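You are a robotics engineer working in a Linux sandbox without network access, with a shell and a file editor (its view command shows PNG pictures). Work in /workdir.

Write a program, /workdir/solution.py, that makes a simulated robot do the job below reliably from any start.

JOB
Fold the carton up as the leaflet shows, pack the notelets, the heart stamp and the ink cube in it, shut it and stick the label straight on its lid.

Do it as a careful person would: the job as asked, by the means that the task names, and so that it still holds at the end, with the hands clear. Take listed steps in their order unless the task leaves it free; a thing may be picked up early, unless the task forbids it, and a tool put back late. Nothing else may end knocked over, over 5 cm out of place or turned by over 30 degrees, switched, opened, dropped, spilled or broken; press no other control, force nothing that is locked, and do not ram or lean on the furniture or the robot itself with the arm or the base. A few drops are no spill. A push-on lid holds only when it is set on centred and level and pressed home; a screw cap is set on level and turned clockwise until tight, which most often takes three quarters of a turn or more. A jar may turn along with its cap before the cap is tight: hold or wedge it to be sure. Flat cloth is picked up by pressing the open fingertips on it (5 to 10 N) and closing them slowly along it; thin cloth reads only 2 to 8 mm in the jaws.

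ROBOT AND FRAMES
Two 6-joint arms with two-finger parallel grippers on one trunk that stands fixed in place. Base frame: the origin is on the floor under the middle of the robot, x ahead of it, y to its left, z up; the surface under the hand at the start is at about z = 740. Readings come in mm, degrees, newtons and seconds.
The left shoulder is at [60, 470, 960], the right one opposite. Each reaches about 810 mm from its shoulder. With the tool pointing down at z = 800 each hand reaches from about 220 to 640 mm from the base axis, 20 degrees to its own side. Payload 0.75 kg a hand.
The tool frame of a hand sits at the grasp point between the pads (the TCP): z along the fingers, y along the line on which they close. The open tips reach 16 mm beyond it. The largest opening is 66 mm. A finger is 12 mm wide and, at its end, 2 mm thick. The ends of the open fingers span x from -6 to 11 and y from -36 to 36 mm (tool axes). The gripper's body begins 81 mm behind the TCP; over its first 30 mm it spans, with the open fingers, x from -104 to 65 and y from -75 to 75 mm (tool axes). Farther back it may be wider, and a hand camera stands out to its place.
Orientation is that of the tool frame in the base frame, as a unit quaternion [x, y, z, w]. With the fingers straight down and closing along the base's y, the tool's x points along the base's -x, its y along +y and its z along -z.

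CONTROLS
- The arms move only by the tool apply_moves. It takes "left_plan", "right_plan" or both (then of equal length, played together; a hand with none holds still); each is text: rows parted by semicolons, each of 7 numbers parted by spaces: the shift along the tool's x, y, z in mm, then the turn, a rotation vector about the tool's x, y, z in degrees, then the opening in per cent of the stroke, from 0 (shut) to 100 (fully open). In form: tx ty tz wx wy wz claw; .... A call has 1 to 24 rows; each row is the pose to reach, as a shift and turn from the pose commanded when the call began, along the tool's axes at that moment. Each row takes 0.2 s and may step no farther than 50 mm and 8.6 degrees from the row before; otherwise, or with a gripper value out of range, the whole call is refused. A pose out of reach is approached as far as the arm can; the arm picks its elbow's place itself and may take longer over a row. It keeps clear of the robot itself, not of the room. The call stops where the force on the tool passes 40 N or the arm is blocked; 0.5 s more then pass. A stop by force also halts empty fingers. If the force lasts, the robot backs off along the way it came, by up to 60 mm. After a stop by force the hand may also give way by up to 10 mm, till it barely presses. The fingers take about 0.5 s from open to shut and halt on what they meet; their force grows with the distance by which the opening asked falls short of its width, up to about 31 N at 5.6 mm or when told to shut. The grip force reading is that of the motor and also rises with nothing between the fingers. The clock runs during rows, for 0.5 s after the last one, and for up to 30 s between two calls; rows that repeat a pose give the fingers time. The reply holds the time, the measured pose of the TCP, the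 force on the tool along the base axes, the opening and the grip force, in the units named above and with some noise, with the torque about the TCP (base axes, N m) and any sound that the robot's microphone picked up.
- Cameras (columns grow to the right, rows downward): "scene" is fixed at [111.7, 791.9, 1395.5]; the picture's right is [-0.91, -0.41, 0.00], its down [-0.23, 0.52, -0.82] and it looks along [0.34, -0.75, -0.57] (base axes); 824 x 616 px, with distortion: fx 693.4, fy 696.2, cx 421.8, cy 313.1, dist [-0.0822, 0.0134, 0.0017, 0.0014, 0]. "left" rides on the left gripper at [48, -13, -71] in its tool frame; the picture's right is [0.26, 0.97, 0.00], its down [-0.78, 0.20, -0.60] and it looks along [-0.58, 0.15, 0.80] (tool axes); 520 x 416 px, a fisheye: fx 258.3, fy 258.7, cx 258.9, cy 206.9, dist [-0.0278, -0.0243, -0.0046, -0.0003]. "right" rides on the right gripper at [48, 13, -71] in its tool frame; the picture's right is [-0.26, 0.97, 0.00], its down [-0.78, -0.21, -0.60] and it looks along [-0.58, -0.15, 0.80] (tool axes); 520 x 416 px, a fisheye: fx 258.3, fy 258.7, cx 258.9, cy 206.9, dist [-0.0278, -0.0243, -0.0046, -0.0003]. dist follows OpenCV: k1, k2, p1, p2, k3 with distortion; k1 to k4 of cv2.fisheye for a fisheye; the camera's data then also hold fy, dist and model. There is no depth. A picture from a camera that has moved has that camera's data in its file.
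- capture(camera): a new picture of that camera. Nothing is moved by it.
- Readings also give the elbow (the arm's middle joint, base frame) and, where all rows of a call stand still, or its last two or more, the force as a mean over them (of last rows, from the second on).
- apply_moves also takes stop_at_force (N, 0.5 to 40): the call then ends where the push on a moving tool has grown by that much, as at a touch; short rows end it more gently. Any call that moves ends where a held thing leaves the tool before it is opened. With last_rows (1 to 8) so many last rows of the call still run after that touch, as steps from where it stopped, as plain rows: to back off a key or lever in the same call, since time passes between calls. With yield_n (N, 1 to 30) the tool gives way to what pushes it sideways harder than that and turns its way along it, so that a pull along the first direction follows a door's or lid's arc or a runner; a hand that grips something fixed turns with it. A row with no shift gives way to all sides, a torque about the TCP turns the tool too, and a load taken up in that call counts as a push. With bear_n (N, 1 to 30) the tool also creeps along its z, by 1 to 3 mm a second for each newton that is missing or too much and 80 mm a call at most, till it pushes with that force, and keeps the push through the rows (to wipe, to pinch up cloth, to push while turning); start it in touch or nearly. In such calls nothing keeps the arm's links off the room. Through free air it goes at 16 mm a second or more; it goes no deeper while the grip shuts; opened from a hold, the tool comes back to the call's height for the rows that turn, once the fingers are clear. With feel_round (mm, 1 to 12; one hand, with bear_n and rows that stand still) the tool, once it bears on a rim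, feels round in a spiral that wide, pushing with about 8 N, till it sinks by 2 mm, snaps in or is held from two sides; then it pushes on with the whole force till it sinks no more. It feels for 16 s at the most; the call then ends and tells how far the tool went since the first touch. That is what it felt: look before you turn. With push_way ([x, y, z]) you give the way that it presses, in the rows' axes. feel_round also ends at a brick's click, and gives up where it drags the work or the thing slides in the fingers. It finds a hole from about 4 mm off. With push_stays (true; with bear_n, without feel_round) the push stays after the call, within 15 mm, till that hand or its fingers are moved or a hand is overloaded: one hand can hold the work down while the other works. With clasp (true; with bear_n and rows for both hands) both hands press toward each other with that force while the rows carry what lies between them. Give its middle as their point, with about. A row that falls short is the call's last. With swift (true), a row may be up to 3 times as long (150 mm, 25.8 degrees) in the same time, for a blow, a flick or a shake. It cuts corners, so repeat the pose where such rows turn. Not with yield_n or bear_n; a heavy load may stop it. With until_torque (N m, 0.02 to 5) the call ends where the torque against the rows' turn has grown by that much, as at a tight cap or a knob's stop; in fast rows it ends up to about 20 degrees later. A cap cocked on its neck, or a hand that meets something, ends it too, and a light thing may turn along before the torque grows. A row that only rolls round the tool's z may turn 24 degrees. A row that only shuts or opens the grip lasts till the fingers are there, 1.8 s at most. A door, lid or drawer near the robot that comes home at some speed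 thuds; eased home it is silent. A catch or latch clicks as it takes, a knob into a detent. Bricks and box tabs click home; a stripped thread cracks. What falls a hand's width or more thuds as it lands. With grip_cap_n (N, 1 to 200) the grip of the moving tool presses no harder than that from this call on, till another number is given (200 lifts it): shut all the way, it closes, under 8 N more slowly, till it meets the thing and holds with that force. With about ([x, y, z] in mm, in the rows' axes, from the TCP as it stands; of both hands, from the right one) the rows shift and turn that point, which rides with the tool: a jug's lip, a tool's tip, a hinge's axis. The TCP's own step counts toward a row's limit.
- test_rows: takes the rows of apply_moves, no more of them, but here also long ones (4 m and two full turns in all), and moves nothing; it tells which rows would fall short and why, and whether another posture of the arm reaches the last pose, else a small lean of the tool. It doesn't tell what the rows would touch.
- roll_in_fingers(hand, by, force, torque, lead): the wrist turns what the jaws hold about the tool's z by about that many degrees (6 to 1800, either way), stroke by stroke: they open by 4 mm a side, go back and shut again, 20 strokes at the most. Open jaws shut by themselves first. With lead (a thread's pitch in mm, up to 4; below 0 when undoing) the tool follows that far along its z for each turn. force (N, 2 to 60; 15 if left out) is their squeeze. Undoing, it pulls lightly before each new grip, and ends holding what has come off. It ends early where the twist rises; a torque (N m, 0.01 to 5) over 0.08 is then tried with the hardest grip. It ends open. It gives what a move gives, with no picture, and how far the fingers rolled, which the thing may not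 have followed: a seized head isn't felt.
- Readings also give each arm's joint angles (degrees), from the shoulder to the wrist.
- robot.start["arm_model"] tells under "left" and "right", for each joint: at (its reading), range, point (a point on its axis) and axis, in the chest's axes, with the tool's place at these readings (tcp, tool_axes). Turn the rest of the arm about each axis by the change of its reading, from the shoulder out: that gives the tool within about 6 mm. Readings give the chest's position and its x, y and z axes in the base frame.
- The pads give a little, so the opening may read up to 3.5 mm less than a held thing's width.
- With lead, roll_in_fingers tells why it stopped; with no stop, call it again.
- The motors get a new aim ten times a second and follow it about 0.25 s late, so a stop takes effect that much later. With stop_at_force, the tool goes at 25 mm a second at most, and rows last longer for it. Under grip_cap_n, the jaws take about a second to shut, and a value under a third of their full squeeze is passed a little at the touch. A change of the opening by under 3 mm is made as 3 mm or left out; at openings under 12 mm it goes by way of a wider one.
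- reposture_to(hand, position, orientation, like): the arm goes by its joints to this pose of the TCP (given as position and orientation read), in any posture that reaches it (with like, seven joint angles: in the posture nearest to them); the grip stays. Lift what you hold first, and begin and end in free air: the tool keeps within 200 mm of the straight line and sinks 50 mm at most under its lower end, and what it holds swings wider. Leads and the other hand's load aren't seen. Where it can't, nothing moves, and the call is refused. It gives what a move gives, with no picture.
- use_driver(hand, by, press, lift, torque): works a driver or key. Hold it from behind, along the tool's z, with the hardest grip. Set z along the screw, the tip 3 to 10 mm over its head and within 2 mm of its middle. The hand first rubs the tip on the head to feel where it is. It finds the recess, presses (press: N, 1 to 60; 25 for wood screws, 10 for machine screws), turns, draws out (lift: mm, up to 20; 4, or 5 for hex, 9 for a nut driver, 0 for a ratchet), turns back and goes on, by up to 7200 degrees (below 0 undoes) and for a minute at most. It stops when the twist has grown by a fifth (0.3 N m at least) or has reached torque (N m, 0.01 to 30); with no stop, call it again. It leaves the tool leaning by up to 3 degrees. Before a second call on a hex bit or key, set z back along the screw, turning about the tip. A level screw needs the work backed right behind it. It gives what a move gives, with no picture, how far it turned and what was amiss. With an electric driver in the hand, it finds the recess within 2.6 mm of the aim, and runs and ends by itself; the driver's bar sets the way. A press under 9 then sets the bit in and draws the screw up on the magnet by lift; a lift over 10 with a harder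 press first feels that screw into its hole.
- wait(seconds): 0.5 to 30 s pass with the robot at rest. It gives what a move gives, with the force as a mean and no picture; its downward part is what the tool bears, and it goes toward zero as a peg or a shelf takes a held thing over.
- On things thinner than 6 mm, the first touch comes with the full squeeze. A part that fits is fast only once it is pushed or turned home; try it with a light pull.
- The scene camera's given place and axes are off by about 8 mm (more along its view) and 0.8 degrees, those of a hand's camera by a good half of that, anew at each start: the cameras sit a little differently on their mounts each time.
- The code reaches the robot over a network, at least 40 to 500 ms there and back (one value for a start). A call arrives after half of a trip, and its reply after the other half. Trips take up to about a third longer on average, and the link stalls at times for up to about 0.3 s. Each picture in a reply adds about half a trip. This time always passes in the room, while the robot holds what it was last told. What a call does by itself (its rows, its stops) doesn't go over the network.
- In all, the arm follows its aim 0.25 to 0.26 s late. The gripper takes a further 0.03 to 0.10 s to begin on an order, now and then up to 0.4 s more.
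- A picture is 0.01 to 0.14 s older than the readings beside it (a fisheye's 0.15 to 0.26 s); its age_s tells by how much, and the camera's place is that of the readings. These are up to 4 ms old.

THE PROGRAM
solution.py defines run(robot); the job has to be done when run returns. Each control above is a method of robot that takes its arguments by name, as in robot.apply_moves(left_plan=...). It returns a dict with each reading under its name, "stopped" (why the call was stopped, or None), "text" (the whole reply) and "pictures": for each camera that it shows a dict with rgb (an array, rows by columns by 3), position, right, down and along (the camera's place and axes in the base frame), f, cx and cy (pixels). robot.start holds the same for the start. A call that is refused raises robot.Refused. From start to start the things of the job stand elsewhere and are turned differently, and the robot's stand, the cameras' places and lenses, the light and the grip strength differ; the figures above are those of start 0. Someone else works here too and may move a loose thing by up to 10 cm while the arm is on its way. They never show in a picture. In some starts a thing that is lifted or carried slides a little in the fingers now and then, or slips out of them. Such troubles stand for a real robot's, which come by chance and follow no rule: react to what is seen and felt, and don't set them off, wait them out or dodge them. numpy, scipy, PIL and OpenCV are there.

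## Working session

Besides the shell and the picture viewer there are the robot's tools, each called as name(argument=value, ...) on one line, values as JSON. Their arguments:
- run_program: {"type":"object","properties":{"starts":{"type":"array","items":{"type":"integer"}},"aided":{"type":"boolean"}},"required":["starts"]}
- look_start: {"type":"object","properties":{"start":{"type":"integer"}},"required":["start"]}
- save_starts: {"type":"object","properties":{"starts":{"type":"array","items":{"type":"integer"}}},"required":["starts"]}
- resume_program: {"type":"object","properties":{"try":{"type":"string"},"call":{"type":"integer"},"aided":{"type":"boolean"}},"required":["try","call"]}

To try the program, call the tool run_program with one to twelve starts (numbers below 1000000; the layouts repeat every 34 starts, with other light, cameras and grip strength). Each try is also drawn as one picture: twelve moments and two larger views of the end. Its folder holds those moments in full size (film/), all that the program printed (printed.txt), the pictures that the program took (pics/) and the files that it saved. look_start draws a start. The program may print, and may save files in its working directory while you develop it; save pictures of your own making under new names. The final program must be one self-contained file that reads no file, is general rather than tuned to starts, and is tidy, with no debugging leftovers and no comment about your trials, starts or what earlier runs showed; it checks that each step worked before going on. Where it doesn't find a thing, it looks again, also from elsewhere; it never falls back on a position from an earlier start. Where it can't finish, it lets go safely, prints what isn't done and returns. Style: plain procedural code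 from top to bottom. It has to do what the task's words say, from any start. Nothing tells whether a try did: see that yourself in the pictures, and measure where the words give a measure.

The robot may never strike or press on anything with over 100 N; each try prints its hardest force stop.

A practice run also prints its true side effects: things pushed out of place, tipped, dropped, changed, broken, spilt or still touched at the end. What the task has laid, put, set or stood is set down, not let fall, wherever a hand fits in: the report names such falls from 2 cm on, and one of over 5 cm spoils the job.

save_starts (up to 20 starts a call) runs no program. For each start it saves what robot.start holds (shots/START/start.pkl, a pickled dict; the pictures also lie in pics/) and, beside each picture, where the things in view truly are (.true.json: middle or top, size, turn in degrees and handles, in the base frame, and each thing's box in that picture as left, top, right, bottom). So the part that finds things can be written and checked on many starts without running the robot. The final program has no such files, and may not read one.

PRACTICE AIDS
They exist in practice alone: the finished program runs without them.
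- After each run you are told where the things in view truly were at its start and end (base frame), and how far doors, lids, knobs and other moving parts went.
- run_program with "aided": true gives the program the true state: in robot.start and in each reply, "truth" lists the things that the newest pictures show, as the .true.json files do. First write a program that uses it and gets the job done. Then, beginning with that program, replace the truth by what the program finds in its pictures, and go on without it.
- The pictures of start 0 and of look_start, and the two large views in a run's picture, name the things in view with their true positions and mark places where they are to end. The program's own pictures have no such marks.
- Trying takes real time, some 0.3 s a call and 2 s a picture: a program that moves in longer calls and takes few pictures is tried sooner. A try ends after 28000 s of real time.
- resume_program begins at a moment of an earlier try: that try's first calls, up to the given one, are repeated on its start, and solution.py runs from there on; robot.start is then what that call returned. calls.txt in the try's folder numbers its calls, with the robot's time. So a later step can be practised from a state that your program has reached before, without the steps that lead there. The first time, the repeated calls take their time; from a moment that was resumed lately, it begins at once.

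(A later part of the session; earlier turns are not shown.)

```bash
cd /workdir/dev; ls -la; cat b; wc -l *.py; cat lib.py
```

```text
total 148
drwxr-xr-x 2 agent agent  4096 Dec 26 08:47 .
drwxr-xr-x 7 agent agent  4096 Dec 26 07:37 ..
-rwxr-xr-x 1 agent agent   131 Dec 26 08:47 b
-rw-r--r-- 1 agent agent  1471 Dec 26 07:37 base.py
-rw-r--r-- 1 agent agent   836 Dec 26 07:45 cal1.py
-rw-r--r-- 1 agent agent  2163 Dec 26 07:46 cal2.py
-rw-r--r-- 1 agent agent  1229 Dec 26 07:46 cal3.py
-rw-r--r-- 1 agent agent  2208 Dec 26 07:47 cam.py
-rw-r--r-- 1 agent agent  4972 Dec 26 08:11 dbg.py
-rw-r--r-- 1 agent agent   872 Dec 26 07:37 e1.py
-rw-r--r-- 1 agent agent   572 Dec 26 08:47 e10.py
-rw-r--r-- 1 agent agent  1351 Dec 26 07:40 e2.py
-rw-r--r-- 1 agent agent   867 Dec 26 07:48 e3.py
-rw-r--r-- 1 agent agent  1256 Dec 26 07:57 e4.py
-rw-r--r-- 1 agent agent  1497 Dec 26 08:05 e5.py
-rw-r--r-- 1 agent agent  1369 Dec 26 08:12 e6.py
-rw-r--r-- 1 agent agent  2174 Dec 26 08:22 e7.py
-rw-r--r-- 1 agent agent  1318 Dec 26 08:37 e8.py
-rw-r--r-- 1 agent agent   937 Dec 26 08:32 e9.py
-rw-r--r-- 1 agent agent  1592 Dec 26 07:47 fing.py
-rw-r--r-- 1 agent agent  3192 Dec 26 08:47 geo.py
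-rw-r--r-- 1 agent agent   775 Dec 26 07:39 geo1.py
-rw-r--r-- 1 agent agent   821 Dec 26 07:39 geo2.py
-rw-r--r-- 1 agent agent  1335 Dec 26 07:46 kin.py
-rw-r--r-- 1 agent agent 15060 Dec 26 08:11 lib.py
-rw-r--r-- 1 agent agent  2696 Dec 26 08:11 mock.py
-rw-r--r-- 1 agent agent   638 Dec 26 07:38 mont.py
-rw-r--r-- 1 agent agent   853 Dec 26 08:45 ov.py
-rw-r--r-- 1 agent agent   920 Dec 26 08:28 plat.py
-rw-r--r-- 1 agent agent  3595 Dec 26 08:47 prim.py
-rw-r--r-- 1 agent agent   672 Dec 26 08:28 top.py
-rw-r--r-- 1 agent agent  3466 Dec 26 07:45 trk.py
-rw-r--r-- 1 agent agent  2835 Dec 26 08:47 view.py
cd /workdir/dev; cat lib.py geo.py dbg.py prim.py $1 > ../solution.py; python3 mock.py ${2:-11} 2>&1 | tail -${3:-1} | cut -c1-200
   31 base.py
   16 cal1.py
   34 cal2.py
   23 cal3.py
   39 cam.py
   89 dbg.py
   17 e1.py
   12 e10.py
   28 e2.py
   20 e3.py
   24 e4.py
   27 e5.py
   25 e6.py
   39 e7.py
   25 e8.py
   19 e9.py
   20 fing.py
   60 geo.py
   15 geo1.py
   10 geo2.py
   26 kin.py
  365 lib.py
   48 mock.py
   15 mont.py
   12 ov.py
   17 plat.py
   66 prim.py
   15 top.py
   53 trk.py
   45 view.py
 1235 total
import numpy as np
import cv2
from scipy.optimize import least_squares
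from scipy.spatial.transform import Rotation as Rot

HANDS = ('left', 'right')
SIDE = {'left': -1, 'right': 1}          # the sign of u on each hand's side of the carton
OTHER = {'left': 'right', 'right': 'left'}
JOINTS = [0, 1, 3, 4, 5, 6]
TABLE = 740.0
CARD = 1.5
DOWN = np.diag([-1.0, 1.0, -1.0])
TIP = np.array([2.7, 0.0, 16.5])         # middle of the shut fingertips, tool axes
STICK = np.array([0.10, 0.68, 0.50, 0.15, 0.22, 0.22])   # degrees that a joint trails its command
SAG = np.array([0.0, 0.32, 0.0, 0.0, 0.05, 0.0])
STIFF = np.array([43.0, 265.0, 227.0, 78.0, 37.0, 10.4])  # N m per radian
S = {}


class Failed(Exception):
    pass


# ---------------------------------------------------------------- geometry

def unit(v):
    v = np.asarray(v, float)
    return v / np.linalg.norm(v)


def rot(axis, deg):
    if isinstance(axis, str):
        axis = np.eye(3)['xyz'.index(axis)]
    return cv2.Rodrigues(unit(axis) * np.radians(deg))[0]


def from_vec(deg):
    return cv2.Rodrigues(np.radians(np.asarray(deg, float)))[0]


def to_vec(R):
    return Rot.from_matrix(R).as_rotvec(degrees=True)


def axes(z, y):
    """Tool axes with the fingers along z that close as nearly along y as they can."""
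    z = unit(z)
    x = unit(np.cross(y, z))
    return np.column_stack([x, np.cross(z, x), z])


# ---------------------------------------------------------------- the arms

def forward(h, q, jacobian=False):
    m = S['model'][h]
    R, t, points, ways = np.eye(3), np.zeros(3), [], []
    for point, axis, turn in zip(m['point'], m['axis'], np.radians(q - m['at'])):
        points.append(R @ point + t)
        ways.append(R @ axis)
        r = cv2.Rodrigues(axis * turn)[0]
        t = t + R @ (point - r @ point)
        R = R @ r
    p = R @ m['tcp'] + t
    if jacobian:
        return p, R @ m['axes'], np.vstack([np.cross(ways, p - np.array(points)).T, 100 * np.array(ways).T])
    return p, R @ m['axes']


def inverse(h, p, R, q):
    """Joint angles near q for a pose, and by how much they miss it."""
    q = np.array(q, float)
    for _ in range(40):
        p0, R0, J = forward(h, q, True)
        miss = np.r_[p - p0, 100 * np.radians(to_vec(R @ R0.T))]
        if np.linalg.norm(miss) < 0.01:
            break
        step = np.linalg.solve(J.T @ J + np.eye(6), J.T @ miss)
        q += np.degrees(step) * min(1, 0.4 / abs(step).max())
    return q, np.linalg.norm(miss)


def margin(h, q):
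    limits = S['model'][h]['range']
    return min((q - limits[:, 0]).min(), (limits[:, 1] - q).min())


def read_pose(h):
    r = S['reply']
    return np.array(r[h + '_position'], float), Rot.from_quat(r[h + '_orientation']).as_matrix()


def read_joints(h):
    return inverse(h, *read_pose(h), np.array(S['reply'][h + '_joint angles'])[JOINTS])[0]


def now(h):
    """Where the tool truly is."""
    return forward(h, read_joints(h) + S['offset'][h])


def begin(robot):
    S.update(robot=robot, reply=robot.start, model={}, offset={}, mount={}, command={}, joints={}, lead={}, trim={}, grip={})
    S['given mount'] = {}
    chest = np.array(robot.start['chest position'])
    for h in HANDS:
        m = robot.start['arm_model'][h]
        S['model'][h] = dict(at=np.array(m['at'])[JOINTS], range=np.array(m['range'])[JOINTS],
                             point=np.array(m['point'])[JOINTS] + chest, axis=[unit(m['axis'][j]) for j in JOINTS],
                             tcp=m['tcp'] + chest, axes=Rot.from_matrix(np.transpose(m['tool_axes'])).as_matrix())
        p, R = read_pose(h)
        c, Rc = given_pose(robot.start['pictures'][h])
        S['mount'][h] = S['given mount'][h] = (R.T @ (c - p), R.T @ Rc)
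        S['offset'][h] = np.zeros(6)
        S['command'][h] = (p, R)
        S['joints'][h] = read_joints(h)
        S['lead'][h] = np.zeros(6)
        S['trim'][h] = np.zeros(6)
        S['grip'][h] = 100.0


def aim(h):
    """The true pose that the hand was last sent to."""
    return forward(h, S['joints'][h] + S['offset'][h])


def send(rows, **options):
    """Play rows of commanded poses (p, R, grip), for one hand or both; False if the robot stopped on the way."""
    fine = {h: [S['command'][h] + (S['grip'][h],)] for h in rows}
    for row in zip(*rows.values()):
        count = max(len(between(fine[h][-1], pose, 49, 8.4, np.zeros(3))) for h, pose in zip(rows, row))
        for h, pose in zip(rows, row):
            fine[h] += between(fine[h][-1], pose, 49, 8.4, np.zeros(3), count)
    for i in range(1, max(map(len, fine.values())), 24):
        plans = {}
        for h in rows:
            p0, R0, _ = fine[h][i - 1]
            plans[h + '_plan'] = '; '.join(' '.join('%.3f' % v for v in np.r_[R0.T @ (p - p0), to_vec(R0.T @ R), g])
                                           for p, R, g in fine[h][i:i + 24])
        S['reply'] = reply = S['robot'].apply_moves(**plans, **options)
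        halted = reply['stopped'] or any('out of reach' in key for key in reply)
        for h in rows:
            p, R, S['grip'][h] = fine[h][i:i + 24][-1]
            S['command'][h] = read_pose(h) if halted else (p, R)
            if halted:
                print('HALT', h, reply['stopped'], [(k, v) for k, v in reply.items() if 'reach' in k])
                S['joints'][h], S['lead'][h] = read_joints(h), np.zeros(6)
        if halted:
            return False
    return True


def strain(h, q, force, point=TIP):
    """How far the joints' commands must lie ahead for a point of the tool to push with this force."""
    _, R, J = forward(h, q + S['offset'][h], True)
    return np.degrees(J.T @ np.r_[force, np.cross(R @ point, force) / 100] / 1000 / STIFF)


def press(h, force, point=TIP):
    """Stay where the hand is and push with this force."""
    q = S['joints'][h] = read_joints(h)
    S['lead'][h] = np.zeros(6)
    send({h: [forward(h, q - SAG + strain(h, q, np.array(force, float), point)) + (S['grip'][h],)]})


def follow(paths, rest=1, push={}, **options):
    """Take the hands through true poses (p, R, grip), one to a row, leading each joint by its friction."""
    rows, ends = {}, {}
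    count = max(map(len, paths.values())) + rest
    for h, path in paths.items():
        q, lead, rows[h] = S['joints'][h], S['lead'][h], []
        for p, R, g in path:
            new, miss = inverse(h, p, R, q + S['offset'][h])
            new -= S['offset'][h]
            if miss > 1 or margin(h, new) < 1.2:
                raise Failed('the %s hand does not reach %s %s' % (h, np.round(p), np.round(new)))
            lead = np.clip(lead + 4 * (new - q), -STICK, STICK)
            q = new
            rows[h].append(forward(h, q + lead - SAG + S['trim'][h] + (strain(h, q, *push[h]) if h in push else 0)) + (g,))
        rows[h] += rows[h][-1:] * (count - len(path))
        ends[h] = q, lead
    for h in ends:
        S['joints'][h], S['lead'][h] = ends[h]
    return send(rows, **options)


def between(a, b, step=25.0, turn=6.0, point=TIP, least=1):
    """Poses from a (left out) to b, with the given point of the tool on a straight line."""
    start, end = a[0] + a[1] @ point, b[0] + b[1] @ point
    w = to_vec(a[1].T @ b[1])
    n = int(max(least, np.ceil(np.linalg.norm(end - start) / step), np.ceil(np.linalg.norm(w) / turn)))
    path = []
    for t in np.arange(1, n + 1) / n:
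        R = a[1] @ from_vec(w * t)
        path.append((start + t * (end - start) - R @ point, R, b[2]))
    return path


def route(h, poses, step=25.0, turn=6.0):
    """Rows through the poses (p, R) or (p, R, grip), from where the hand was last sent."""
    path, last = [], aim(h) + (S['grip'][h],)
    for pose in poses:
        pose = (np.asarray(pose[0], float), pose[1], pose[2] if len(pose) > 2 else last[2])
        path += between(last, pose, step, turn)
        last = pose
    return path


def go(h, *poses, step=25.0, turn=6.0, **options):
    return follow({h: route(h, poses, step, turn)}, **options)


def settle(h, within=0.8, tries=4):
    """In free air, nudge the joints until the fingertips are where they were sent."""
    for _ in range(tries):
        (p, R), (p0, R0) = aim(h), now(h)
        if np.linalg.norm(p + R @ TIP - p0 - R0 @ TIP) < within:
            break
        miss = S['joints'][h] - read_joints(h)
        lead = S['lead'][h].copy()
        for j in np.flatnonzero(abs(miss) > 0.04):
            if lead[j] * np.sign(miss[j]) < 0.9 * STICK[j]:
                lead[j] = np.sign(miss[j]) * STICK[j]
                S['trim'][h][j] *= 0.5
            else:
                S['trim'][h][j] += 0.8 * miss[j]
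        S['lead'][h] = lead
        send({h: [forward(h, S['joints'][h] + lead - SAG + S['trim'][h]) + (S['grip'][h],)] * 2})


# ---------------------------------------------------------------- cameras

def given_pose(pic):
    return np.array(pic['position'], float), Rot.from_matrix(np.transpose([pic['right'], pic['down'], pic['along']])).as_matrix()


def project(pic, pose, points):
    X = (points - pose[0]) @ pose[1]
    k = pic['dist']
    if pic['model'] == 'fisheye':
        r = np.hypot(X[..., 0], X[..., 1]) + 1e-9
        t = np.minimum(np.arctan2(r, X[..., 2]), 1.35)
        s = t * (1 + t ** 2 * (k[0] + t ** 2 * (k[1] + t ** 2 * (k[2] + t ** 2 * k[3])))) / r
        x, y = X[..., 0] * s, X[..., 1] * s
    else:
        a, b = X[..., 0] / X[..., 2], X[..., 1] / X[..., 2]
        r2 = np.minimum(a * a + b * b, 2)
        s = 1 + r2 * (k[0] + r2 * (k[1] + r2 * k[4]))
        x = a * s + 2 * k[2] * a * b + k[3] * (r2 + 2 * a * a)
        y = b * s + k[2] * (r2 + 2 * b * b) + 2 * k[3] * a * b
    return np.stack([pic['f'] * x + pic['cx'], pic['fy'] * y + pic['cy']], -1)


def sample(image, pixels):
    pixels = pixels.astype('float32')
    return cv2.remap(image, pixels[..., 0], pixels[..., 1], cv2.INTER_LINEAR, borderValue=0)


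def camera_pose(h, q, offset=None, mount=None):
    p, R = forward(h, q + (S['offset'][h] if offset is None else offset))
    c, Rc = mount or S['mount'][h]
    return p + R @ c, R @ Rc


def look(h):
    """A picture from a hand at rest, with how pink and how light each pixel is."""
    pic = dict(S['robot'].capture(camera=h)['pictures'][h], hand=h)
    c, Rc = given_pose(pic)
    c0, R0 = S['given mount'][h]
    R = Rc @ R0.T
    pic['q'] = inverse(h, c - R @ c0, R, S['joints'][h])[0]
    pic['pose'] = camera_pose(h, pic['q'])
    return shade(pic)


def shade(pic):
    f = pic['rgb'].astype('float32')
    pic['pink'] = cv2.GaussianBlur((f[..., 2] + 0.35 * f[..., 0] - 1.35 * f[..., 1]) / (f.sum(2) + 30), (0, 0), 0.7)
    pic['light'] = cv2.GaussianBlur(f.mean(2), (0, 0), 0.7)
    return pic


# ---------------------------------------------------------------- the flat blank

HALF_OUTLINE = [(0, -86), (6, -88), (10.5, -92), (12, -95.5), (73.4, -95.5), (74, -93.5), (92, -93.5), (114.5, -79), (114.5, -53),
                (111, -49), (110, -46.5), (125.7, -46.5), (126, -44), (131, -43.3), (179, -41), (179, 41), (131, 43.3), (126, 44),
                (125.7, 46.5), (110, 46.5), (111, 49), (114.5, 53), (114.5, 79), (92, 93.5), (74, 93.5), (70, 96), (69, 98), (76, 99),
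                (90, 107), (100, 118), (107, 130), (109.5, 140), (109.5, 164), (67.5, 180), (67.5, 185), (63, 185.5), (63, 208),
                (60, 219), (53, 226), (43, 229), (0, 229)]
OUTLINE = np.array(HALF_OUTLINE + [(-u, v) for u, v in HALF_OUTLINE[-2:0:-1]], float)


def rim_points(corners, step=4.0):
    points, ways = [], []
    for a, b in zip(corners, np.roll(corners, -1, 0)):
        length = np.linalg.norm(b - a)
        if length >= 7:
            n = int(length // step)
            points += [a + t * (b - a) for t in (np.arange(n) + 0.5) / n]
            ways += [(b - a) / length] * n
    return np.array(points), np.array(ways)


def frame(place):
    """Origin and axes of the carton (u to the right, v to the lid, z up) from x, y and yaw."""
    return np.array([place[0], place[1], TABLE]), rot('z', place[2])


def find_edges(pic, pose, points, outward, reach):
    """Where the pink ends near each point: found or not, the pixel, and the edge's normal in the picture."""
    a = project(pic, pose, points)
    along = project(pic, pose, points + np.cross([0, 0, 1], outward)) - a
    n = np.stack([along[:, 1], -along[:, 0]], 1) / (np.linalg.norm(along, axis=1)[:, None] + 1e-9)
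    n *= np.sign(((project(pic, pose, points + outward) - a) * n).sum(1))[:, None]
    s = np.arange(-reach - 3, reach + 3.1, 0.5)
    pixels = a[:, None] + s[None, :, None] * n[:, None]
    fall = cv2.filter2D(sample(pic['pink'], pixels), -1, np.r_[np.ones(5), 0, -np.ones(5)][None] / 5)
    fall[cv2.erode(sample(pic['light'], pixels), np.ones((1, 17))) < 75] = 0
    i, j = np.arange(len(a)), fall[:, 6:-6].argmax(1) + 6
    found = (fall[i, j] > 0.035) & (j > 6) & (j < len(s) - 7)
    fine = np.clip((fall[i, j - 1] - fall[i, j + 1]) / (2 * (fall[i, j - 1] - 2 * fall[i, j] + fall[i, j + 1]) - 1e-9), -1, 1)
    return found, a + (s[j] + 0.5 * fine)[:, None] * n, n


def track_blank(pic, place):
    """Fit the camera's pose to the flat blank's rim; keep the edges found with the picture."""
    origin, M = frame(place)
    flat, ways = rim_points(OUTLINE)
    local = np.c_[flat, np.full(len(flat), 1.2)]
    points, outward = local @ M.T + origin, np.c_[ways[:, 1], -ways[:, 0], 0 * ways[:, 0]] @ M.T
    c, R = pic['pose']
    for reach in (30, 25, 14, 8, 4, 3):
        found, pixels, normals = find_edges(pic, (c, R), points, outward, reach)
        if found.sum() < 60:
            return False

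        def misses(x):
            seen = project(pic, (c + x[:3], from_vec(x[3:] / 2) @ R), points[found])
            return np.r_[((seen - pixels[found]) * normals[found]).sum(1), x * reach * 0.01]
        fit = least_squares(misses, np.zeros(6), loss='cauchy', f_scale=max(0.5, reach / 5))
        c, R = c + fit.x[:3], from_vec(fit.x[3:] / 2) @ R
    pic['rim'] = (local[found], pixels[found], normals[found])
    pic['tracked'] = (c, R)
    return np.median(abs(fit.fun[:-6])) < 0.6


def calibrate(pics, place, sure=0.0):
    """Fit the joints' offsets, the cameras' mounts and the blank's place to all pictures of its rim."""
    def unpack(x, k):
        c, R = S['given mount'][HANDS[k]]
        x = x[3 + 12 * k:15 + 12 * k]
        return x[:6], (c + x[6:9], from_vec(x[9:]) @ R)

    def misses(x):
        origin, M = frame(place + x[:3])
        out = [x[:3] * sure, x[3:] * np.tile([0.5] * 6 + [0.25] * 3 + [2.0] * 3, 2)]
        for pic in pics:
            local, pixels, normals = pic['rim']
            pose = camera_pose(pic['hand'], pic['q'], *unpack(x, HANDS.index(pic['hand'])))
            out.append(0.5 * ((project(pic, pose, local @ M.T + origin) - pixels) * normals).sum(1))
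        return np.concatenate(out)
    fit = least_squares(misses, np.zeros(27), loss='soft_l1')
    for k, h in enumerate(HANDS):
        S['offset'][h], S['mount'][h] = unpack(fit.x, k)
    print('calibration', fit.x.round(1), np.median(abs(fit.fun[27:])) * 2 if pics else 0)
    return place + fit.x[:3]
```

```bash
cd /workdir/dev; cat geo.py dbg.py prim.py e10.py
```

```text
# ---------------------------------------------------------------- the carton's panels

def mirrored(half):
    return half + [(-u, v) for u, v in half[::-1] if u]


# name: (parent, a point of its crease, the way from the crease to its free end, outline), all on the flat blank
PANELS = {
    'base': (None, (0, 0), (1, 0), mirrored([(75.7, -46), (75.7, 46)])),
    'front': ('base', (0, -46), (0, -1), mirrored([(0, -86), (6, -88), (10.5, -92), (12, -95.5), (73.4, -95.5), (73.4, -46)])),
    'back': ('base', (0, 46), (0, 1), mirrored([(73.4, 46), (73.4, 96)])),
    'lid': ('back', (0, 96), (0, 1), mirrored([(67.5, 96), (67.5, 185.5)])),
    'tuck': ('lid', (0, 185.5), (0, 1), mirrored([(63, 185.5), (63, 208), (60, 219), (53, 226), (43, 229)])),
}
for hand, s in SIDE.items():
    for part, parent, u, corners in [
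            ('front ear', 'front', 73.4, [(73.4, -93.5), (92, -93.5), (114.5, -79), (114.5, -53), (111, -49), (73.4, -49)]),
            ('back ear', 'back', 73.4, [(73.4, 49), (111, 49), (114.5, 53), (114.5, 79), (92, 93.5), (73.4, 93.5)]),
            ('outer', 'base', 75.7, [(75.7, -46.5), (125.7, -46.5), (125.7, 46.5), (75.7, 46.5)]),
            ('top', hand + ' outer', 125.7, [(125.7, -44), (130.6, -43.3), (130.6, 43.3), (125.7, 44)]),
            ('inner', hand + ' top', 130.6, [(130.6, -43.3), (179, -41), (179, 41), (130.6, 43.3)]),
            ('wing', 'lid', 67.5, [(67.5, 98), (76, 99), (90, 107), (100, 118), (107, 130), (109.5, 140), (109.5, 164), (67.5, 180)])]:
        PANELS[hand + ' ' + part] = (parent, (s * u, 0), (s, 0), [(s * a, b) for a, b in corners[::s]])


def fold(angles):
    """For each panel, the turn and shift that take it from the flat blank to its place in the carton's frame."""
    poses = {None: (np.eye(3), np.zeros(3))}
    for name, (parent, point, way, _) in PANELS.items():
        R, t = poses[parent]
        r = rot([way[1], -way[0], 0], angles.get(name, 0.0))
        c = np.array([point[0], point[1], CARD / 2])
        poses[name] = (R @ r, t + R @ (c - r @ c))
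    return poses


def spread(corners, step=5.0):
    corners = np.array(corners, 'float32')
    low, high = corners.min(0), corners.max(0)
    grid = np.stack(np.meshgrid(*[np.linspace(a, b, int((b - a) / step) + 2) for a, b in zip(low, high)]), -1).reshape(-1, 2)
    inside = [cv2.pointPolygonTest(corners, tuple(p), True) > -0.3 for p in grid.tolist()]
    return np.c_[grid[inside], np.full(sum(inside), CARD / 2)]


SKIN = {name: spread(panel[3]) for name, panel in PANELS.items()}


def hand_balls(h, width):
    """Balls (x, y, z, radius) in the tool's axes that fill the hand."""
    balls = []
    for side in (-1, 1):
        for s in (2, 7, 13, 20, 28, 37, 47, 58, 70, 84):
            r, wide = 1.2 + 0.15 * s, s if s < 80 else 45
            for x in np.linspace(-2.5 - 0.22 * wide + r, 8 + 0.3 * wide - r, 3):
                balls.append((x, side * (width / 2 + r), 16.5 - s, r))
        balls += [(x, side * y, -97, 16) for x in (-14, 14) for y in (12, 36, 60)]
    balls += [(0, 0, z, 32) for z in (-112, -140, -170, -200)]
    balls += [(54, 14 * SIDE[h], -78, 11), (-50, 0, -127, 18), (-82, 0, -122, 28)]
    return np.array(balls)

# ---------------------------------------------------------------- development aids
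import pickle, os, copy
np.set_printoptions(precision=1, suppress=True, linewidth=220)
MOCK = False
SHORT = {'front wall':'F','back wall':'B','lid':'lid','tuck flap':'tuck'}
for _n,_s in (('left','L'),('right','R')):
    for _k,_v in {'front ear':'fe','back ear':'be','outer wall':'out','wall top':'top','inner wall':'in','lid wing':'wing'}.items(): SHORT[f'{_n} {_k}']=_s+_v
def true_place(truth):
    T={t['name']:t for t in truth}
    K={'carton':(0,0),'carton front wall':(0,-46),'carton back wall':(0,46),'carton left outer wall':(-75.7,0),'carton right outer wall':(75.7,0)}
    if all(abs(t['now'])<1 for t in truth if 'now' in t):
        K.update({'carton lid':(0,96),'carton tuck flap':(0,185.5)})
        for s,n in((1,'right'),(-1,'left')):
            for k,(u,v) in {'back ear':(73.4,71.4),'front ear':(73.4,-71.4),'inner wall':(130.6,0),'wall top':(125.7,0),'lid wing':(67.5,140)}.items(): K[f'carton {n} {k}']=(s*u,v)
    N=[n for n in T if n in K]
    if 'carton' not in T: return None
    if len(N)<3: return np.r_[T['carton']['centre'][:2],T['carton']['yaw']]
    A=np.array([K[n] for n in N],float);B=np.array([T[n].get('pivot',T[n]['centre'])[:2] for n in N])
    a=(A-A.mean(0))@[1,1j];b=(B-B.mean(0))@[1,1j];yaw=np.angle((b*a.conj()).sum())
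    yaw=np.radians(T['carton']['yaw']+np.clip((np.degrees(yaw)-T['carton']['yaw']+180)%360-180,-.5,.5))
    c=B.mean(0)@[1,1j]-np.exp(1j*yaw)*(A.mean(0)@[1,1j])
    return np.array([c.real,c.imag,np.degrees(yaw)])
class Spy:
    def __init__(s,robot): s.r=robot;s.start=robot.start;s.Refused=robot.Refused;s.n=0;s.truth=robot.start.get('truth');s.log=[]
    def __getattr__(s,name):
        f=getattr(s.r,name)
        def g(**kw):
            r=f(**kw);s.n+=1;s.truth=r.get('truth')
            s.log.append((s.n,name,kw,{k:v for k,v in r.items() if k not in('pictures','text')}))
            for k in r:
                if 'sound' in k or 'heard' in k or 'micro' in k: print('   SOUND',s.n,k,r[k])
            return r
        return g
def tell(tag=''):
    t=S['robot'].truth or []
    s=' '.join('%s=%.0f'%(SHORT[x['name'][7:]],x['now']) for x in sorted(t,key=lambda x:x['name']) if 'now' in x and x['name'][7:] in SHORT and abs(x['now'])>=.5)
    c=[x for x in t if x['name']=='carton']
    c='%s %.0f t%s'%(np.array(c[0]['centre']).astype(int),c[0]['yaw'],c[0]['tilt']) if c else ''
    o,M=frame(S['place']) if 'place' in S else (np.zeros(3),np.eye(3));hs=''
    for h in HANDS:
        p,R=now(h);pa,Ra=aim(h);tip=M.T@(p+R@TIP-o)
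        if tip[2]<170: hs+=' %s%s e%s w%.0f'%(h[0].upper(),tip,M.T@(p+R@TIP-pa-Ra@TIP),S['reply'][h+'_width'])
    print('[%d] %s | %s | %s |%s'%(S['robot'].n,tag,s,c,hs))
def snap(cam='scene'):
    return S['robot'].capture(camera=cam)['pictures'][cam]
def mark(name):
    st={k:v for k,v in S.items() if k not in('robot','reply')};st['n']=S['robot'].n
    st['reply']={k:v for k,v in S['reply'].items() if k!='pictures'}
    pickle.dump(st,open(f'mark_{name}.pkl','wb'));print('MARK',name,'call',S['robot'].n)
def restore(robot,run,name):
    st=pickle.load(open(f'/workdir/runs/{run}/mark_{name}.pkl','rb'))
    S.update(st);S['robot']=Spy(robot);S['robot'].n=st['n']
def at(u,v,z,R,g=None,point=TIP):
    """tool pose with its point at (u,v,z) of the carton frame; R in carton axes"""
    o,M=frame(S['place']);R=M@R
    return (o+M@np.array([u,v,z],float)-R@point,R)+(() if g is None else (g,))
def lean(du,dv,y=(-1,0,0)):
    """fingers pointing down, the hand leaning by du degrees toward +u and dv toward +v"""
    return axes([-np.tan(np.radians(du)),-np.tan(np.radians(dv)),-1],y)
def local(h,point=TIP):
    o,M=frame(S['place']);p,R=now(h);return M.T@(p+R@point-o)
def vec(u,v,z): return frame(S['place'])[1]@np.array([u,v,z],float)
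def retrue():
    p=true_place(S['robot'].truth)
    if p is not None: S['place']=p+S.get('bias',0)
def ang(name):
    for x in S['robot'].truth:
        if 'now' in x and SHORT.get(x['name'][7:])==name: return x['now']
    return np.nan
def quickcal(robot):
    begin(Spy(robot))
    S['place']=place=true_place(robot.start['truth'])
    pics=[]
    for h in HANDS:
        s=SIDE[h]
        if h=='left': go(OTHER[h],([300,s*330,1000],DOWN),step=45)
        for u,v,z,az,tilt,yaw in [(10,-10,110,0,10,0),(40,0,60,30,25,55),(30,0,60,-20,30,-50),(20,-10,60,60,35,10)]:
            l=np.array([-s*np.cos(np.radians(az)),np.sin(np.radians(az)),0])
            R=rot(np.cross([0,0,-1],l),tilt)@rot('z',90+s*yaw)@DOWN
            try: go(h,at(s*u,v,z,R),step=40,turn=8,rest=3)
            except Failed as e: print(e);continue
            pic=look(h)
            if MOCK: continue
            if track_blank(pic,place): pics.append(pic)
            else: print('lost')
        go(h,at(s*150,0,150,rot('z',90)@DOWN) if h=='right' else ([300,-s*300,1000],DOWN),step=40,turn=8)
    S['bias']=calibrate(pics,place,5)-place;retrue()
    mark('cal')

def tilt(du, dv, az):
    """Tool axes in the carton's frame: the hand leans du degrees toward +u and dv toward +v; its camera is on the side az."""
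    z = unit([-np.tan(np.radians(du)), -np.tan(np.radians(dv)), -1])
    return axes(z, np.cross(z, [np.cos(np.radians(az)), np.sin(np.radians(az)), 0]))
def own(h): return 0 if h=='right' else 180
def pad(R,way,width=66):
    """the tip of the pad of the finger that lies on this side"""
    return TIP+[0,np.sign(R[:,1]@way)*width/2,0]
def wait(t): S['reply']=S['robot'].wait(seconds=t)
def hold(h,u,v,R,g=0,F=25,high=90):
    go(h,at(u,v,high,R,g),at(u,v,12,R),step=35,turn=7);go(h,at(u,v,2.5,R),step=4,rest=0)
    press(h,[0,0,-F])
def unhold(h,high=90):
    press(h,[0,0,2]);p,R=now(h);go(h,(p-8*R[:,2]+[0,0,8],R),step=8,rest=0);go(h,(p-R[:,2]*high,R),rest=0)
def pinch(h,edge,n,D,gam,names,gap=5,F=18,turn=7,stay=3):
    n=np.r_[unit(n),0];ax=np.cross([0,0,1],n)      # turning about ax leans the hand inward
    R0=axes([0,0,-1],n)
    if R0[:,0]@[SIDE[h],-1.5,0]<0: R0=axes([0,0,-1],-n)
    R=rot(ax,-1.6)@R0
    OUT=pad(R,-n);e=np.r_[edge,0]-gap*n
    go(h,at(e[0],e[1],70,R,100,OUT),at(e[0],e[1],7,R,100,OUT),step=30,turn=7)
    go(h,at(e[0],e[1],0,R,100,OUT),step=3.6,push={h:([0,0,-F/2],TIP)},rest=0)
    def st(tag):
        w=S['reply'][h+'_width'];retrue()
        print(tag,'out',local(h,pad(R,-n,w)),'in',local(h,pad(R,n,w)),'w %.1f gf %.1f'%(w,S['reply'][h+'_grip_force']),[round(ang(k),1) for k in names])
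    snap(h)
    press(h,[0,0,-F],pad(R,n,24))
    send({h:[S['command'][h]+(D/.66,)]*2});st('closed')
    w=S['reply'][h+'_width']
    IN=pad(R,n,w+2);S['joints'][h]=read_joints(h);p=local(h,IN)
    if not MOCK: R=frame(S['place'])[1].T@now(h)[1]
    else: p[2]=1
    N=int(np.ceil(gam/turn));path=[at(*p,rot(ax,gam*(i+1)/N)@R,(D-3.1*(i>=N//2))/.66,IN) for i in range(N)]
    follow({h:path},push={h:([0,0,-F],IN)},rest=0);st('roll')
    wait(stay);st('held')
    Re=rot(ax,gam)@R
    go(h,at(*(p+[0,0,4]),Re,(D-3.1)/.66,IN),at(*(p+[0,0,8]),Re,100,IN),at(*(p+[0,0,70]),Re,100,IN),at(*(p+[0,0,90]),R,100,IN),turn=7)
    tell('left')
def wall_axes(h,w,a,lam=42):
    up=np.array([0,w*np.cos(np.radians(a)),np.sin(np.radians(a))]);n=np.array([0,-w*up[2],w*up[1]])
    back=np.cos(np.radians(lam))*np.array([SIDE[h],0,0])+np.sin(np.radians(lam))*up
    R=axes(-back,n)
    if R[2,0]>0: R=axes(-back,-n)
    return R,up,n
def on_wall(u,w,a,r,off=0):
    a=np.radians(a);return np.array([u,w*(46+r*np.cos(a)+off*np.sin(a)),.75+r*np.sin(a)-off*np.cos(a)])
def fold_wall(h,w,ah,name):
    s=SIDE[h];R,up,n=wall_axes(h,w,ah);P=pad(R,-n)
    go(h,at(s*135,w*92,70,R,100,P),at(s*130,w*90,6,R,100,P),step=30,turn=7)
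    snap(h)
    go(h,*[at(s*u,w*v,z,R,100,P) for u,v,z in ((100,84,5),(80,82,6),(70,81,8),(60,80,9))],step=6,rest=0);tell('under')
    snap(h)
    push={h:(vec(0,-w*1.5,0),P)}
    follow({h:[at(*on_wall(s*60,w,a,np.interp(a,[20,ah],[35,30]),.75),R,100,P) for a in np.linspace(25,ah,8)]},push=push,rest=0);tell('up')
    c=on_wall(s*60,w,ah,30)
    follow({h:[at(*c,R,g,pad(R,-n,g*.66)) for g in (85,70,55,40,25,10,0)]},rest=1);tell('shut')
    snap(h)
    unhold(OTHER[h],130)
    retrue();S['joints'][h]=read_joints(h)
    follow({h:[at(*on_wall(s*60,w,a,30),wall_axes(h,w,a)[0],0) for a in np.linspace(ah,119,int((119-ah)/6)+2)[1:]]});tell('over')
    snap(h);snap()
    wait(6);tell('held')
    follow({h:[at(*on_wall(s*60,w,a,30),wall_axes(h,w,a)[0],0) for a in np.linspace(119,82,7)[1:]]});
    R=wall_axes(h,w,82)[0];c=on_wall(s*60,w,82,30)
    go(h,at(*c,R,60),at(*(c-100*R[:,2]),R,60));retrue();tell('free')
def run(robot):
    if MOCK: quickcal(robot)
    else: restore(robot,'005_start11','cal'); S['bias']=np.array([-0.2,-1.7,-0.7]); retrue()
    go('left',([300,300,1000],DOWN),step=40,turn=7)
    for w,ah,names in ((1,75,['B','Rbe']),(-1,88,['F','Rfe'])):
        pinch('right',(99,w*89),(-.54,-w*.84),54,30,names)
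        go('right',at(170,w*60,130,wall_axes('right',w,ah)[0]),step=35,turn=7)
        retrue()
        hold('left',-25,-5,tilt(-45,0,180))
        fold_wall('right',w,ah,names[0])
        go('left',([300,300,1000],DOWN),step=40,turn=7)
        mark('w%d'%w)
```

View /workdir/start0/pics/000_scene.png

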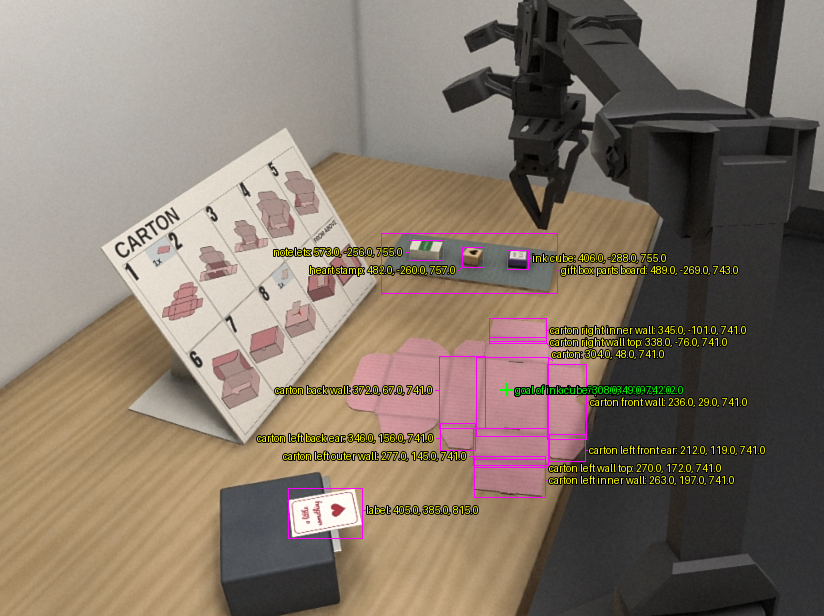

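```bash
cd /workdir/dev; cat view.py mock.py mont.py top.py; ls /workdir /workdir/runs /workdir/runs/019* /tmp/*.png
```

```text
# offline: clearance report and pictures of planned poses
def arm_balls(h,p,R,g):
    q,miss=inverse(h,p,R,np.array([50,30,80,0,60,0.]) if 'last' not in S or h not in S['last'] else S['last'][h])
    if miss>1 or margin(h,q)<0:
        for roll in (0,120,-120):
            q,miss=inverse(h,p,R,np.array([50,30,80,0,60,roll*1.]))
            if miss<1 and margin(h,q)>0: break
    S.setdefault('last',{})[h]=q
    B=hand_balls(h,g*.66);B=np.c_[B[:,:3]@R.T+p,B[:,3]]
    m=S['model'][h];Rr,t=np.eye(3),np.zeros(3);pts=[]
    for point,axis,turn in zip(m['point'],m['axis'],np.radians(q-m['at'])):
        pts.append(Rr@point+t);r=cv2.Rodrigues(axis*turn)[0];t=t+Rr@(point-r@point);Rr=Rr@r
    A=[np.r_[pts[4]+(pts[2]-pts[4])*k,36] for k in np.linspace(0,1,8)]
    return np.vstack([B,A]),q,miss
def check(tag,poses,angles,draw=None,skip=()):
    o,M=frame(S['place']);F=fold(angles);out=tag;balls={}
    for h,(p,R,g) in poses.items():
        B,q,miss=arm_balls(h,p,R,g);balls[h]=B
        plat=(np.hypot(np.maximum(B[:,0]-180,0),np.maximum(B[:,2]-833,0))-B[:,3]).min()
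        out+=' | %s lim %.0f%s plat %.0f table %.0f'%(h[0].upper(),margin(h,q),' MISS' if miss>1 else '',plat,(B[B[:,3]>9,2]-B[B[:,3]>9,3]).min()-740)
        for n in PANELS:
            X=(SKIN[n]@F[n][0].T+F[n][1])@M.T+o
            d=(np.linalg.norm(X[:,None]-B[None,:,:3],axis=2)-B[:,3]).min()
            if d<6 and n not in skip: out+=' %s:%.0f'%(n,d)
    if len(balls)==2:
        a,b=balls.values();out+=' | hands %.0f'%(np.linalg.norm(a[:,None,:3]-b[None,:,:3],axis=2)-a[:,None,3]-b[None,:,3]).min()
    print(out)
    if draw is not None:
        ims=[]
        for V in (np.array([[1,0,0],[0,0,1],[0,-1,0.]]),np.array([[1,0,0],[0,1,0],[0,0,1.]]),np.array([[0,1,0],[0,0,1],[1,0,0.]])):
            im=np.full((330,500,3),255,'uint8');items=[];c=np.array([250,300 if V[1,2] else 200])
            px=lambda X:(c+(X@V.T)[...,:2]*[1,-1]).astype('int32')
            for n in PANELS:
                X=np.c_[np.array(PANELS[n][3],float),np.full(len(PANELS[n][3]),.75)]@F[n][0].T+F[n][1];items.append(((X@V[2]).mean(),X,None))
            for h,B in balls.items():
                for b in B: X=M.T@(b[:3]-o);items.append((X@V[2],X,(b[3],h)))
            for d,X,r in sorted(items,key=lambda i:i[0]):
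                if r is None: cv2.fillPoly(im,[px(X)],(200,180,250));cv2.polylines(im,[px(X)],True,(80,0,160))
                else: cv2.circle(im,tuple(px(X).tolist()),int(r[0]),(160,90,40) if r[1]=='left' else (40,120,40),1)
            ims.append(im)
        cv2.putText(ims[0],tag,(5,15),0,.5,(0,0,0));draw.append(np.hstack(ims))
def offline(n,place):
    import types
    begin(types.SimpleNamespace(start=pickle.load(open(f'/workdir/shots/{n}/start.pkl','rb'))));S['place']=np.array(place,float)
def show(ims): cv2.imwrite('/tmp/m.png',np.vstack(ims))
"""kinematic stand-in for the robot: catches code errors and reach problems"""
import sys,pickle,json,glob,os,importlib.util,numpy as np
from scipy.spatial.transform import Rotation as Rot
class Refused(Exception): pass
class Mock:
    Refused=Refused
    def __init__(s,n,mod):
        s.start=pickle.load(open(f'/workdir/shots/{n}/start.pkl','rb'));s.mod=mod
        T={}
        for f in glob.glob(f'/workdir/shots/{n}/pics/*.true.json'):
            j=json.load(open(f));j=j['things'] if isinstance(j,dict) and 'things' in j else j
            for t in j: T[t['name']]=t
        s.truth=list(T.values());s.start['truth']=s.truth
        s.state={k:v for k,v in s.start.items() if k not in('pictures','arm_model')};s.t=0;s.calls=0;s.margin={}
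    def reply(s):
        s.calls+=1
        return dict(s.state,stopped=None,text='',truth=s.truth,time=s.t)
    def apply_moves(s,**kw):
        n=0
        for h in('left','right'):
            if h+'_plan' not in kw: continue
            rows=np.array([[float(v) for v in r.split()] for r in kw[h+'_plan'].split(';')]);n=len(rows)
            assert 1<=n<=24
            p0=np.array(s.state[h+'_position']);R0=Rot.from_quat(s.state[h+'_orientation']);pp,RR=p0,R0
            q=np.array(s.state[h+'_joint angles'])[s.mod.JOINTS]
            for r in rows:
                p=p0+R0.apply(r[:3]);R=R0*Rot.from_rotvec(r[3:6],degrees=True)
                if np.linalg.norm(p-pp)>50.01 or np.degrees((RR.inv()*R).magnitude())>8.6: raise Refused('step')
                assert 0<=r[6]<=100
                pp,RR=p,R;q,miss=s.mod.inverse(h,p,R.as_matrix(),q)
            s.state[h+'_position']=list(p);s.state[h+'_orientation']=list(R.as_quat());s.state[h+'_width']=r[6]*.66
            s.state[h+'_joint angles']=list(np.insert(q,2,0))
        s.t+=n*.2+.8
        return s.reply()
    def wait(s,seconds): s.t+=seconds;return s.reply()
    def capture(s,camera):
        pic=dict(s.start['pictures'][camera])
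        if camera!='scene':
            c,Rc=s.mod.S['given mount'][camera];p=np.array(s.state[camera+'_position']);R=Rot.from_quat(s.state[camera+'_orientation']).as_matrix()
            pic['position']=list(p+R@c);pic['right'],pic['down'],pic['along']=[list(v) for v in (R@Rc).T]
        s.t+=.4;s.calls+=1
        return dict(pictures={camera:pic},truth=s.truth)
if __name__=='__main__':
    os.makedirs('/tmp/mock',exist_ok=True);os.chdir('/tmp/mock')
    for n in sys.argv[1:]:
        spec=importlib.util.spec_from_file_location('sol','/workdir/solution.py');mod=importlib.util.module_from_spec(spec);spec.loader.exec_module(mod)
        mod.MOCK=True
        m=Mock(n,mod);mod.run(m);print('start',n,'time %.0f calls %d'%(m.t,m.calls))
import sys,glob
from PIL import Image, ImageDraw
def mont(files,out,cols=3,scale=1.0):
    ims=[Image.open(f).convert('RGB') for f in files]
    w=int(520*scale);h=int(416*scale)
    rows=(len(ims)+cols-1)//cols
    W=Image.new('RGB',(w*cols,h*rows))
    for j,(f,im) in enumerate(zip(files,ims)):
        s=min(w/im.width,h/im.height)
        im=im.resize((int(im.width*s),int(im.height*s)),Image.LANCZOS)
        ImageDraw.Draw(im).text((3,3),f.split('/')[-1],fill=(255,255,0))
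        W.paste(im,((j%cols)*w,(j//cols)*h))
    W.save(out)
if __name__=='__main__':
    mont(sys.argv[3:],'/tmp/m.png',int(sys.argv[1]),float(sys.argv[2]))
from cam import *
import glob
ims=[]
for i in range(34):
    p=load(glob.glob(f'/workdir/shots/{i}/pics/*scene.png')[0])
    s=0.3
    y,x=np.meshgrid(np.arange(560,-640,-1/s),np.arange(900,150,-1/s))
    m=proj(p,np.stack([x,y,0*x+740],-1)).astype('float32')
    im=cv2.remap(cv2.GaussianBlur(p['rgb'],(0,0),.7),m[...,0],m[...,1],1)[:,:,::-1].copy()
    for xx in (200,300,400,500,600,700): 
        r=int((900-xx)*s);im[r,::4]=(0,255,255) if xx!=600 else (0,0,255)
    im[::4,int(560*s)]=(0,255,255)
    cv2.putText(im,str(i),(4,16),0,.55,(0,0,255),2);ims.append(im)
ims+=[ims[0]*0]
W=np.vstack([np.hstack(ims[k*5:k*5+5]) for k in range(7)]);cv2.imwrite('/tmp/m.png',W)
/tmp/leaf.png
/tmp/m.png
/tmp/sheet0.png
/tmp/sheet1.png
/tmp/sheet2.png

/workdir:
dev
pics
runs
shots
solution.py
start0

/workdir/runs:
003_start0
004_start11
004_start14
005_start11
006_start11
007_start11
008_start11
009_start11
010_start1
010_start11
010_start14
010_start2
010_start23
010_start27
011_start1
011_start10
011_start11
011_start14
012_start11
013_start11
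014_start11
015_start11
016_start11
017_start11
018_start11
019_start11

/workdir/runs/019_start11:
calls.txt
film
film.png
mark_p.pkl
pics
printed.txt
solution.py
```

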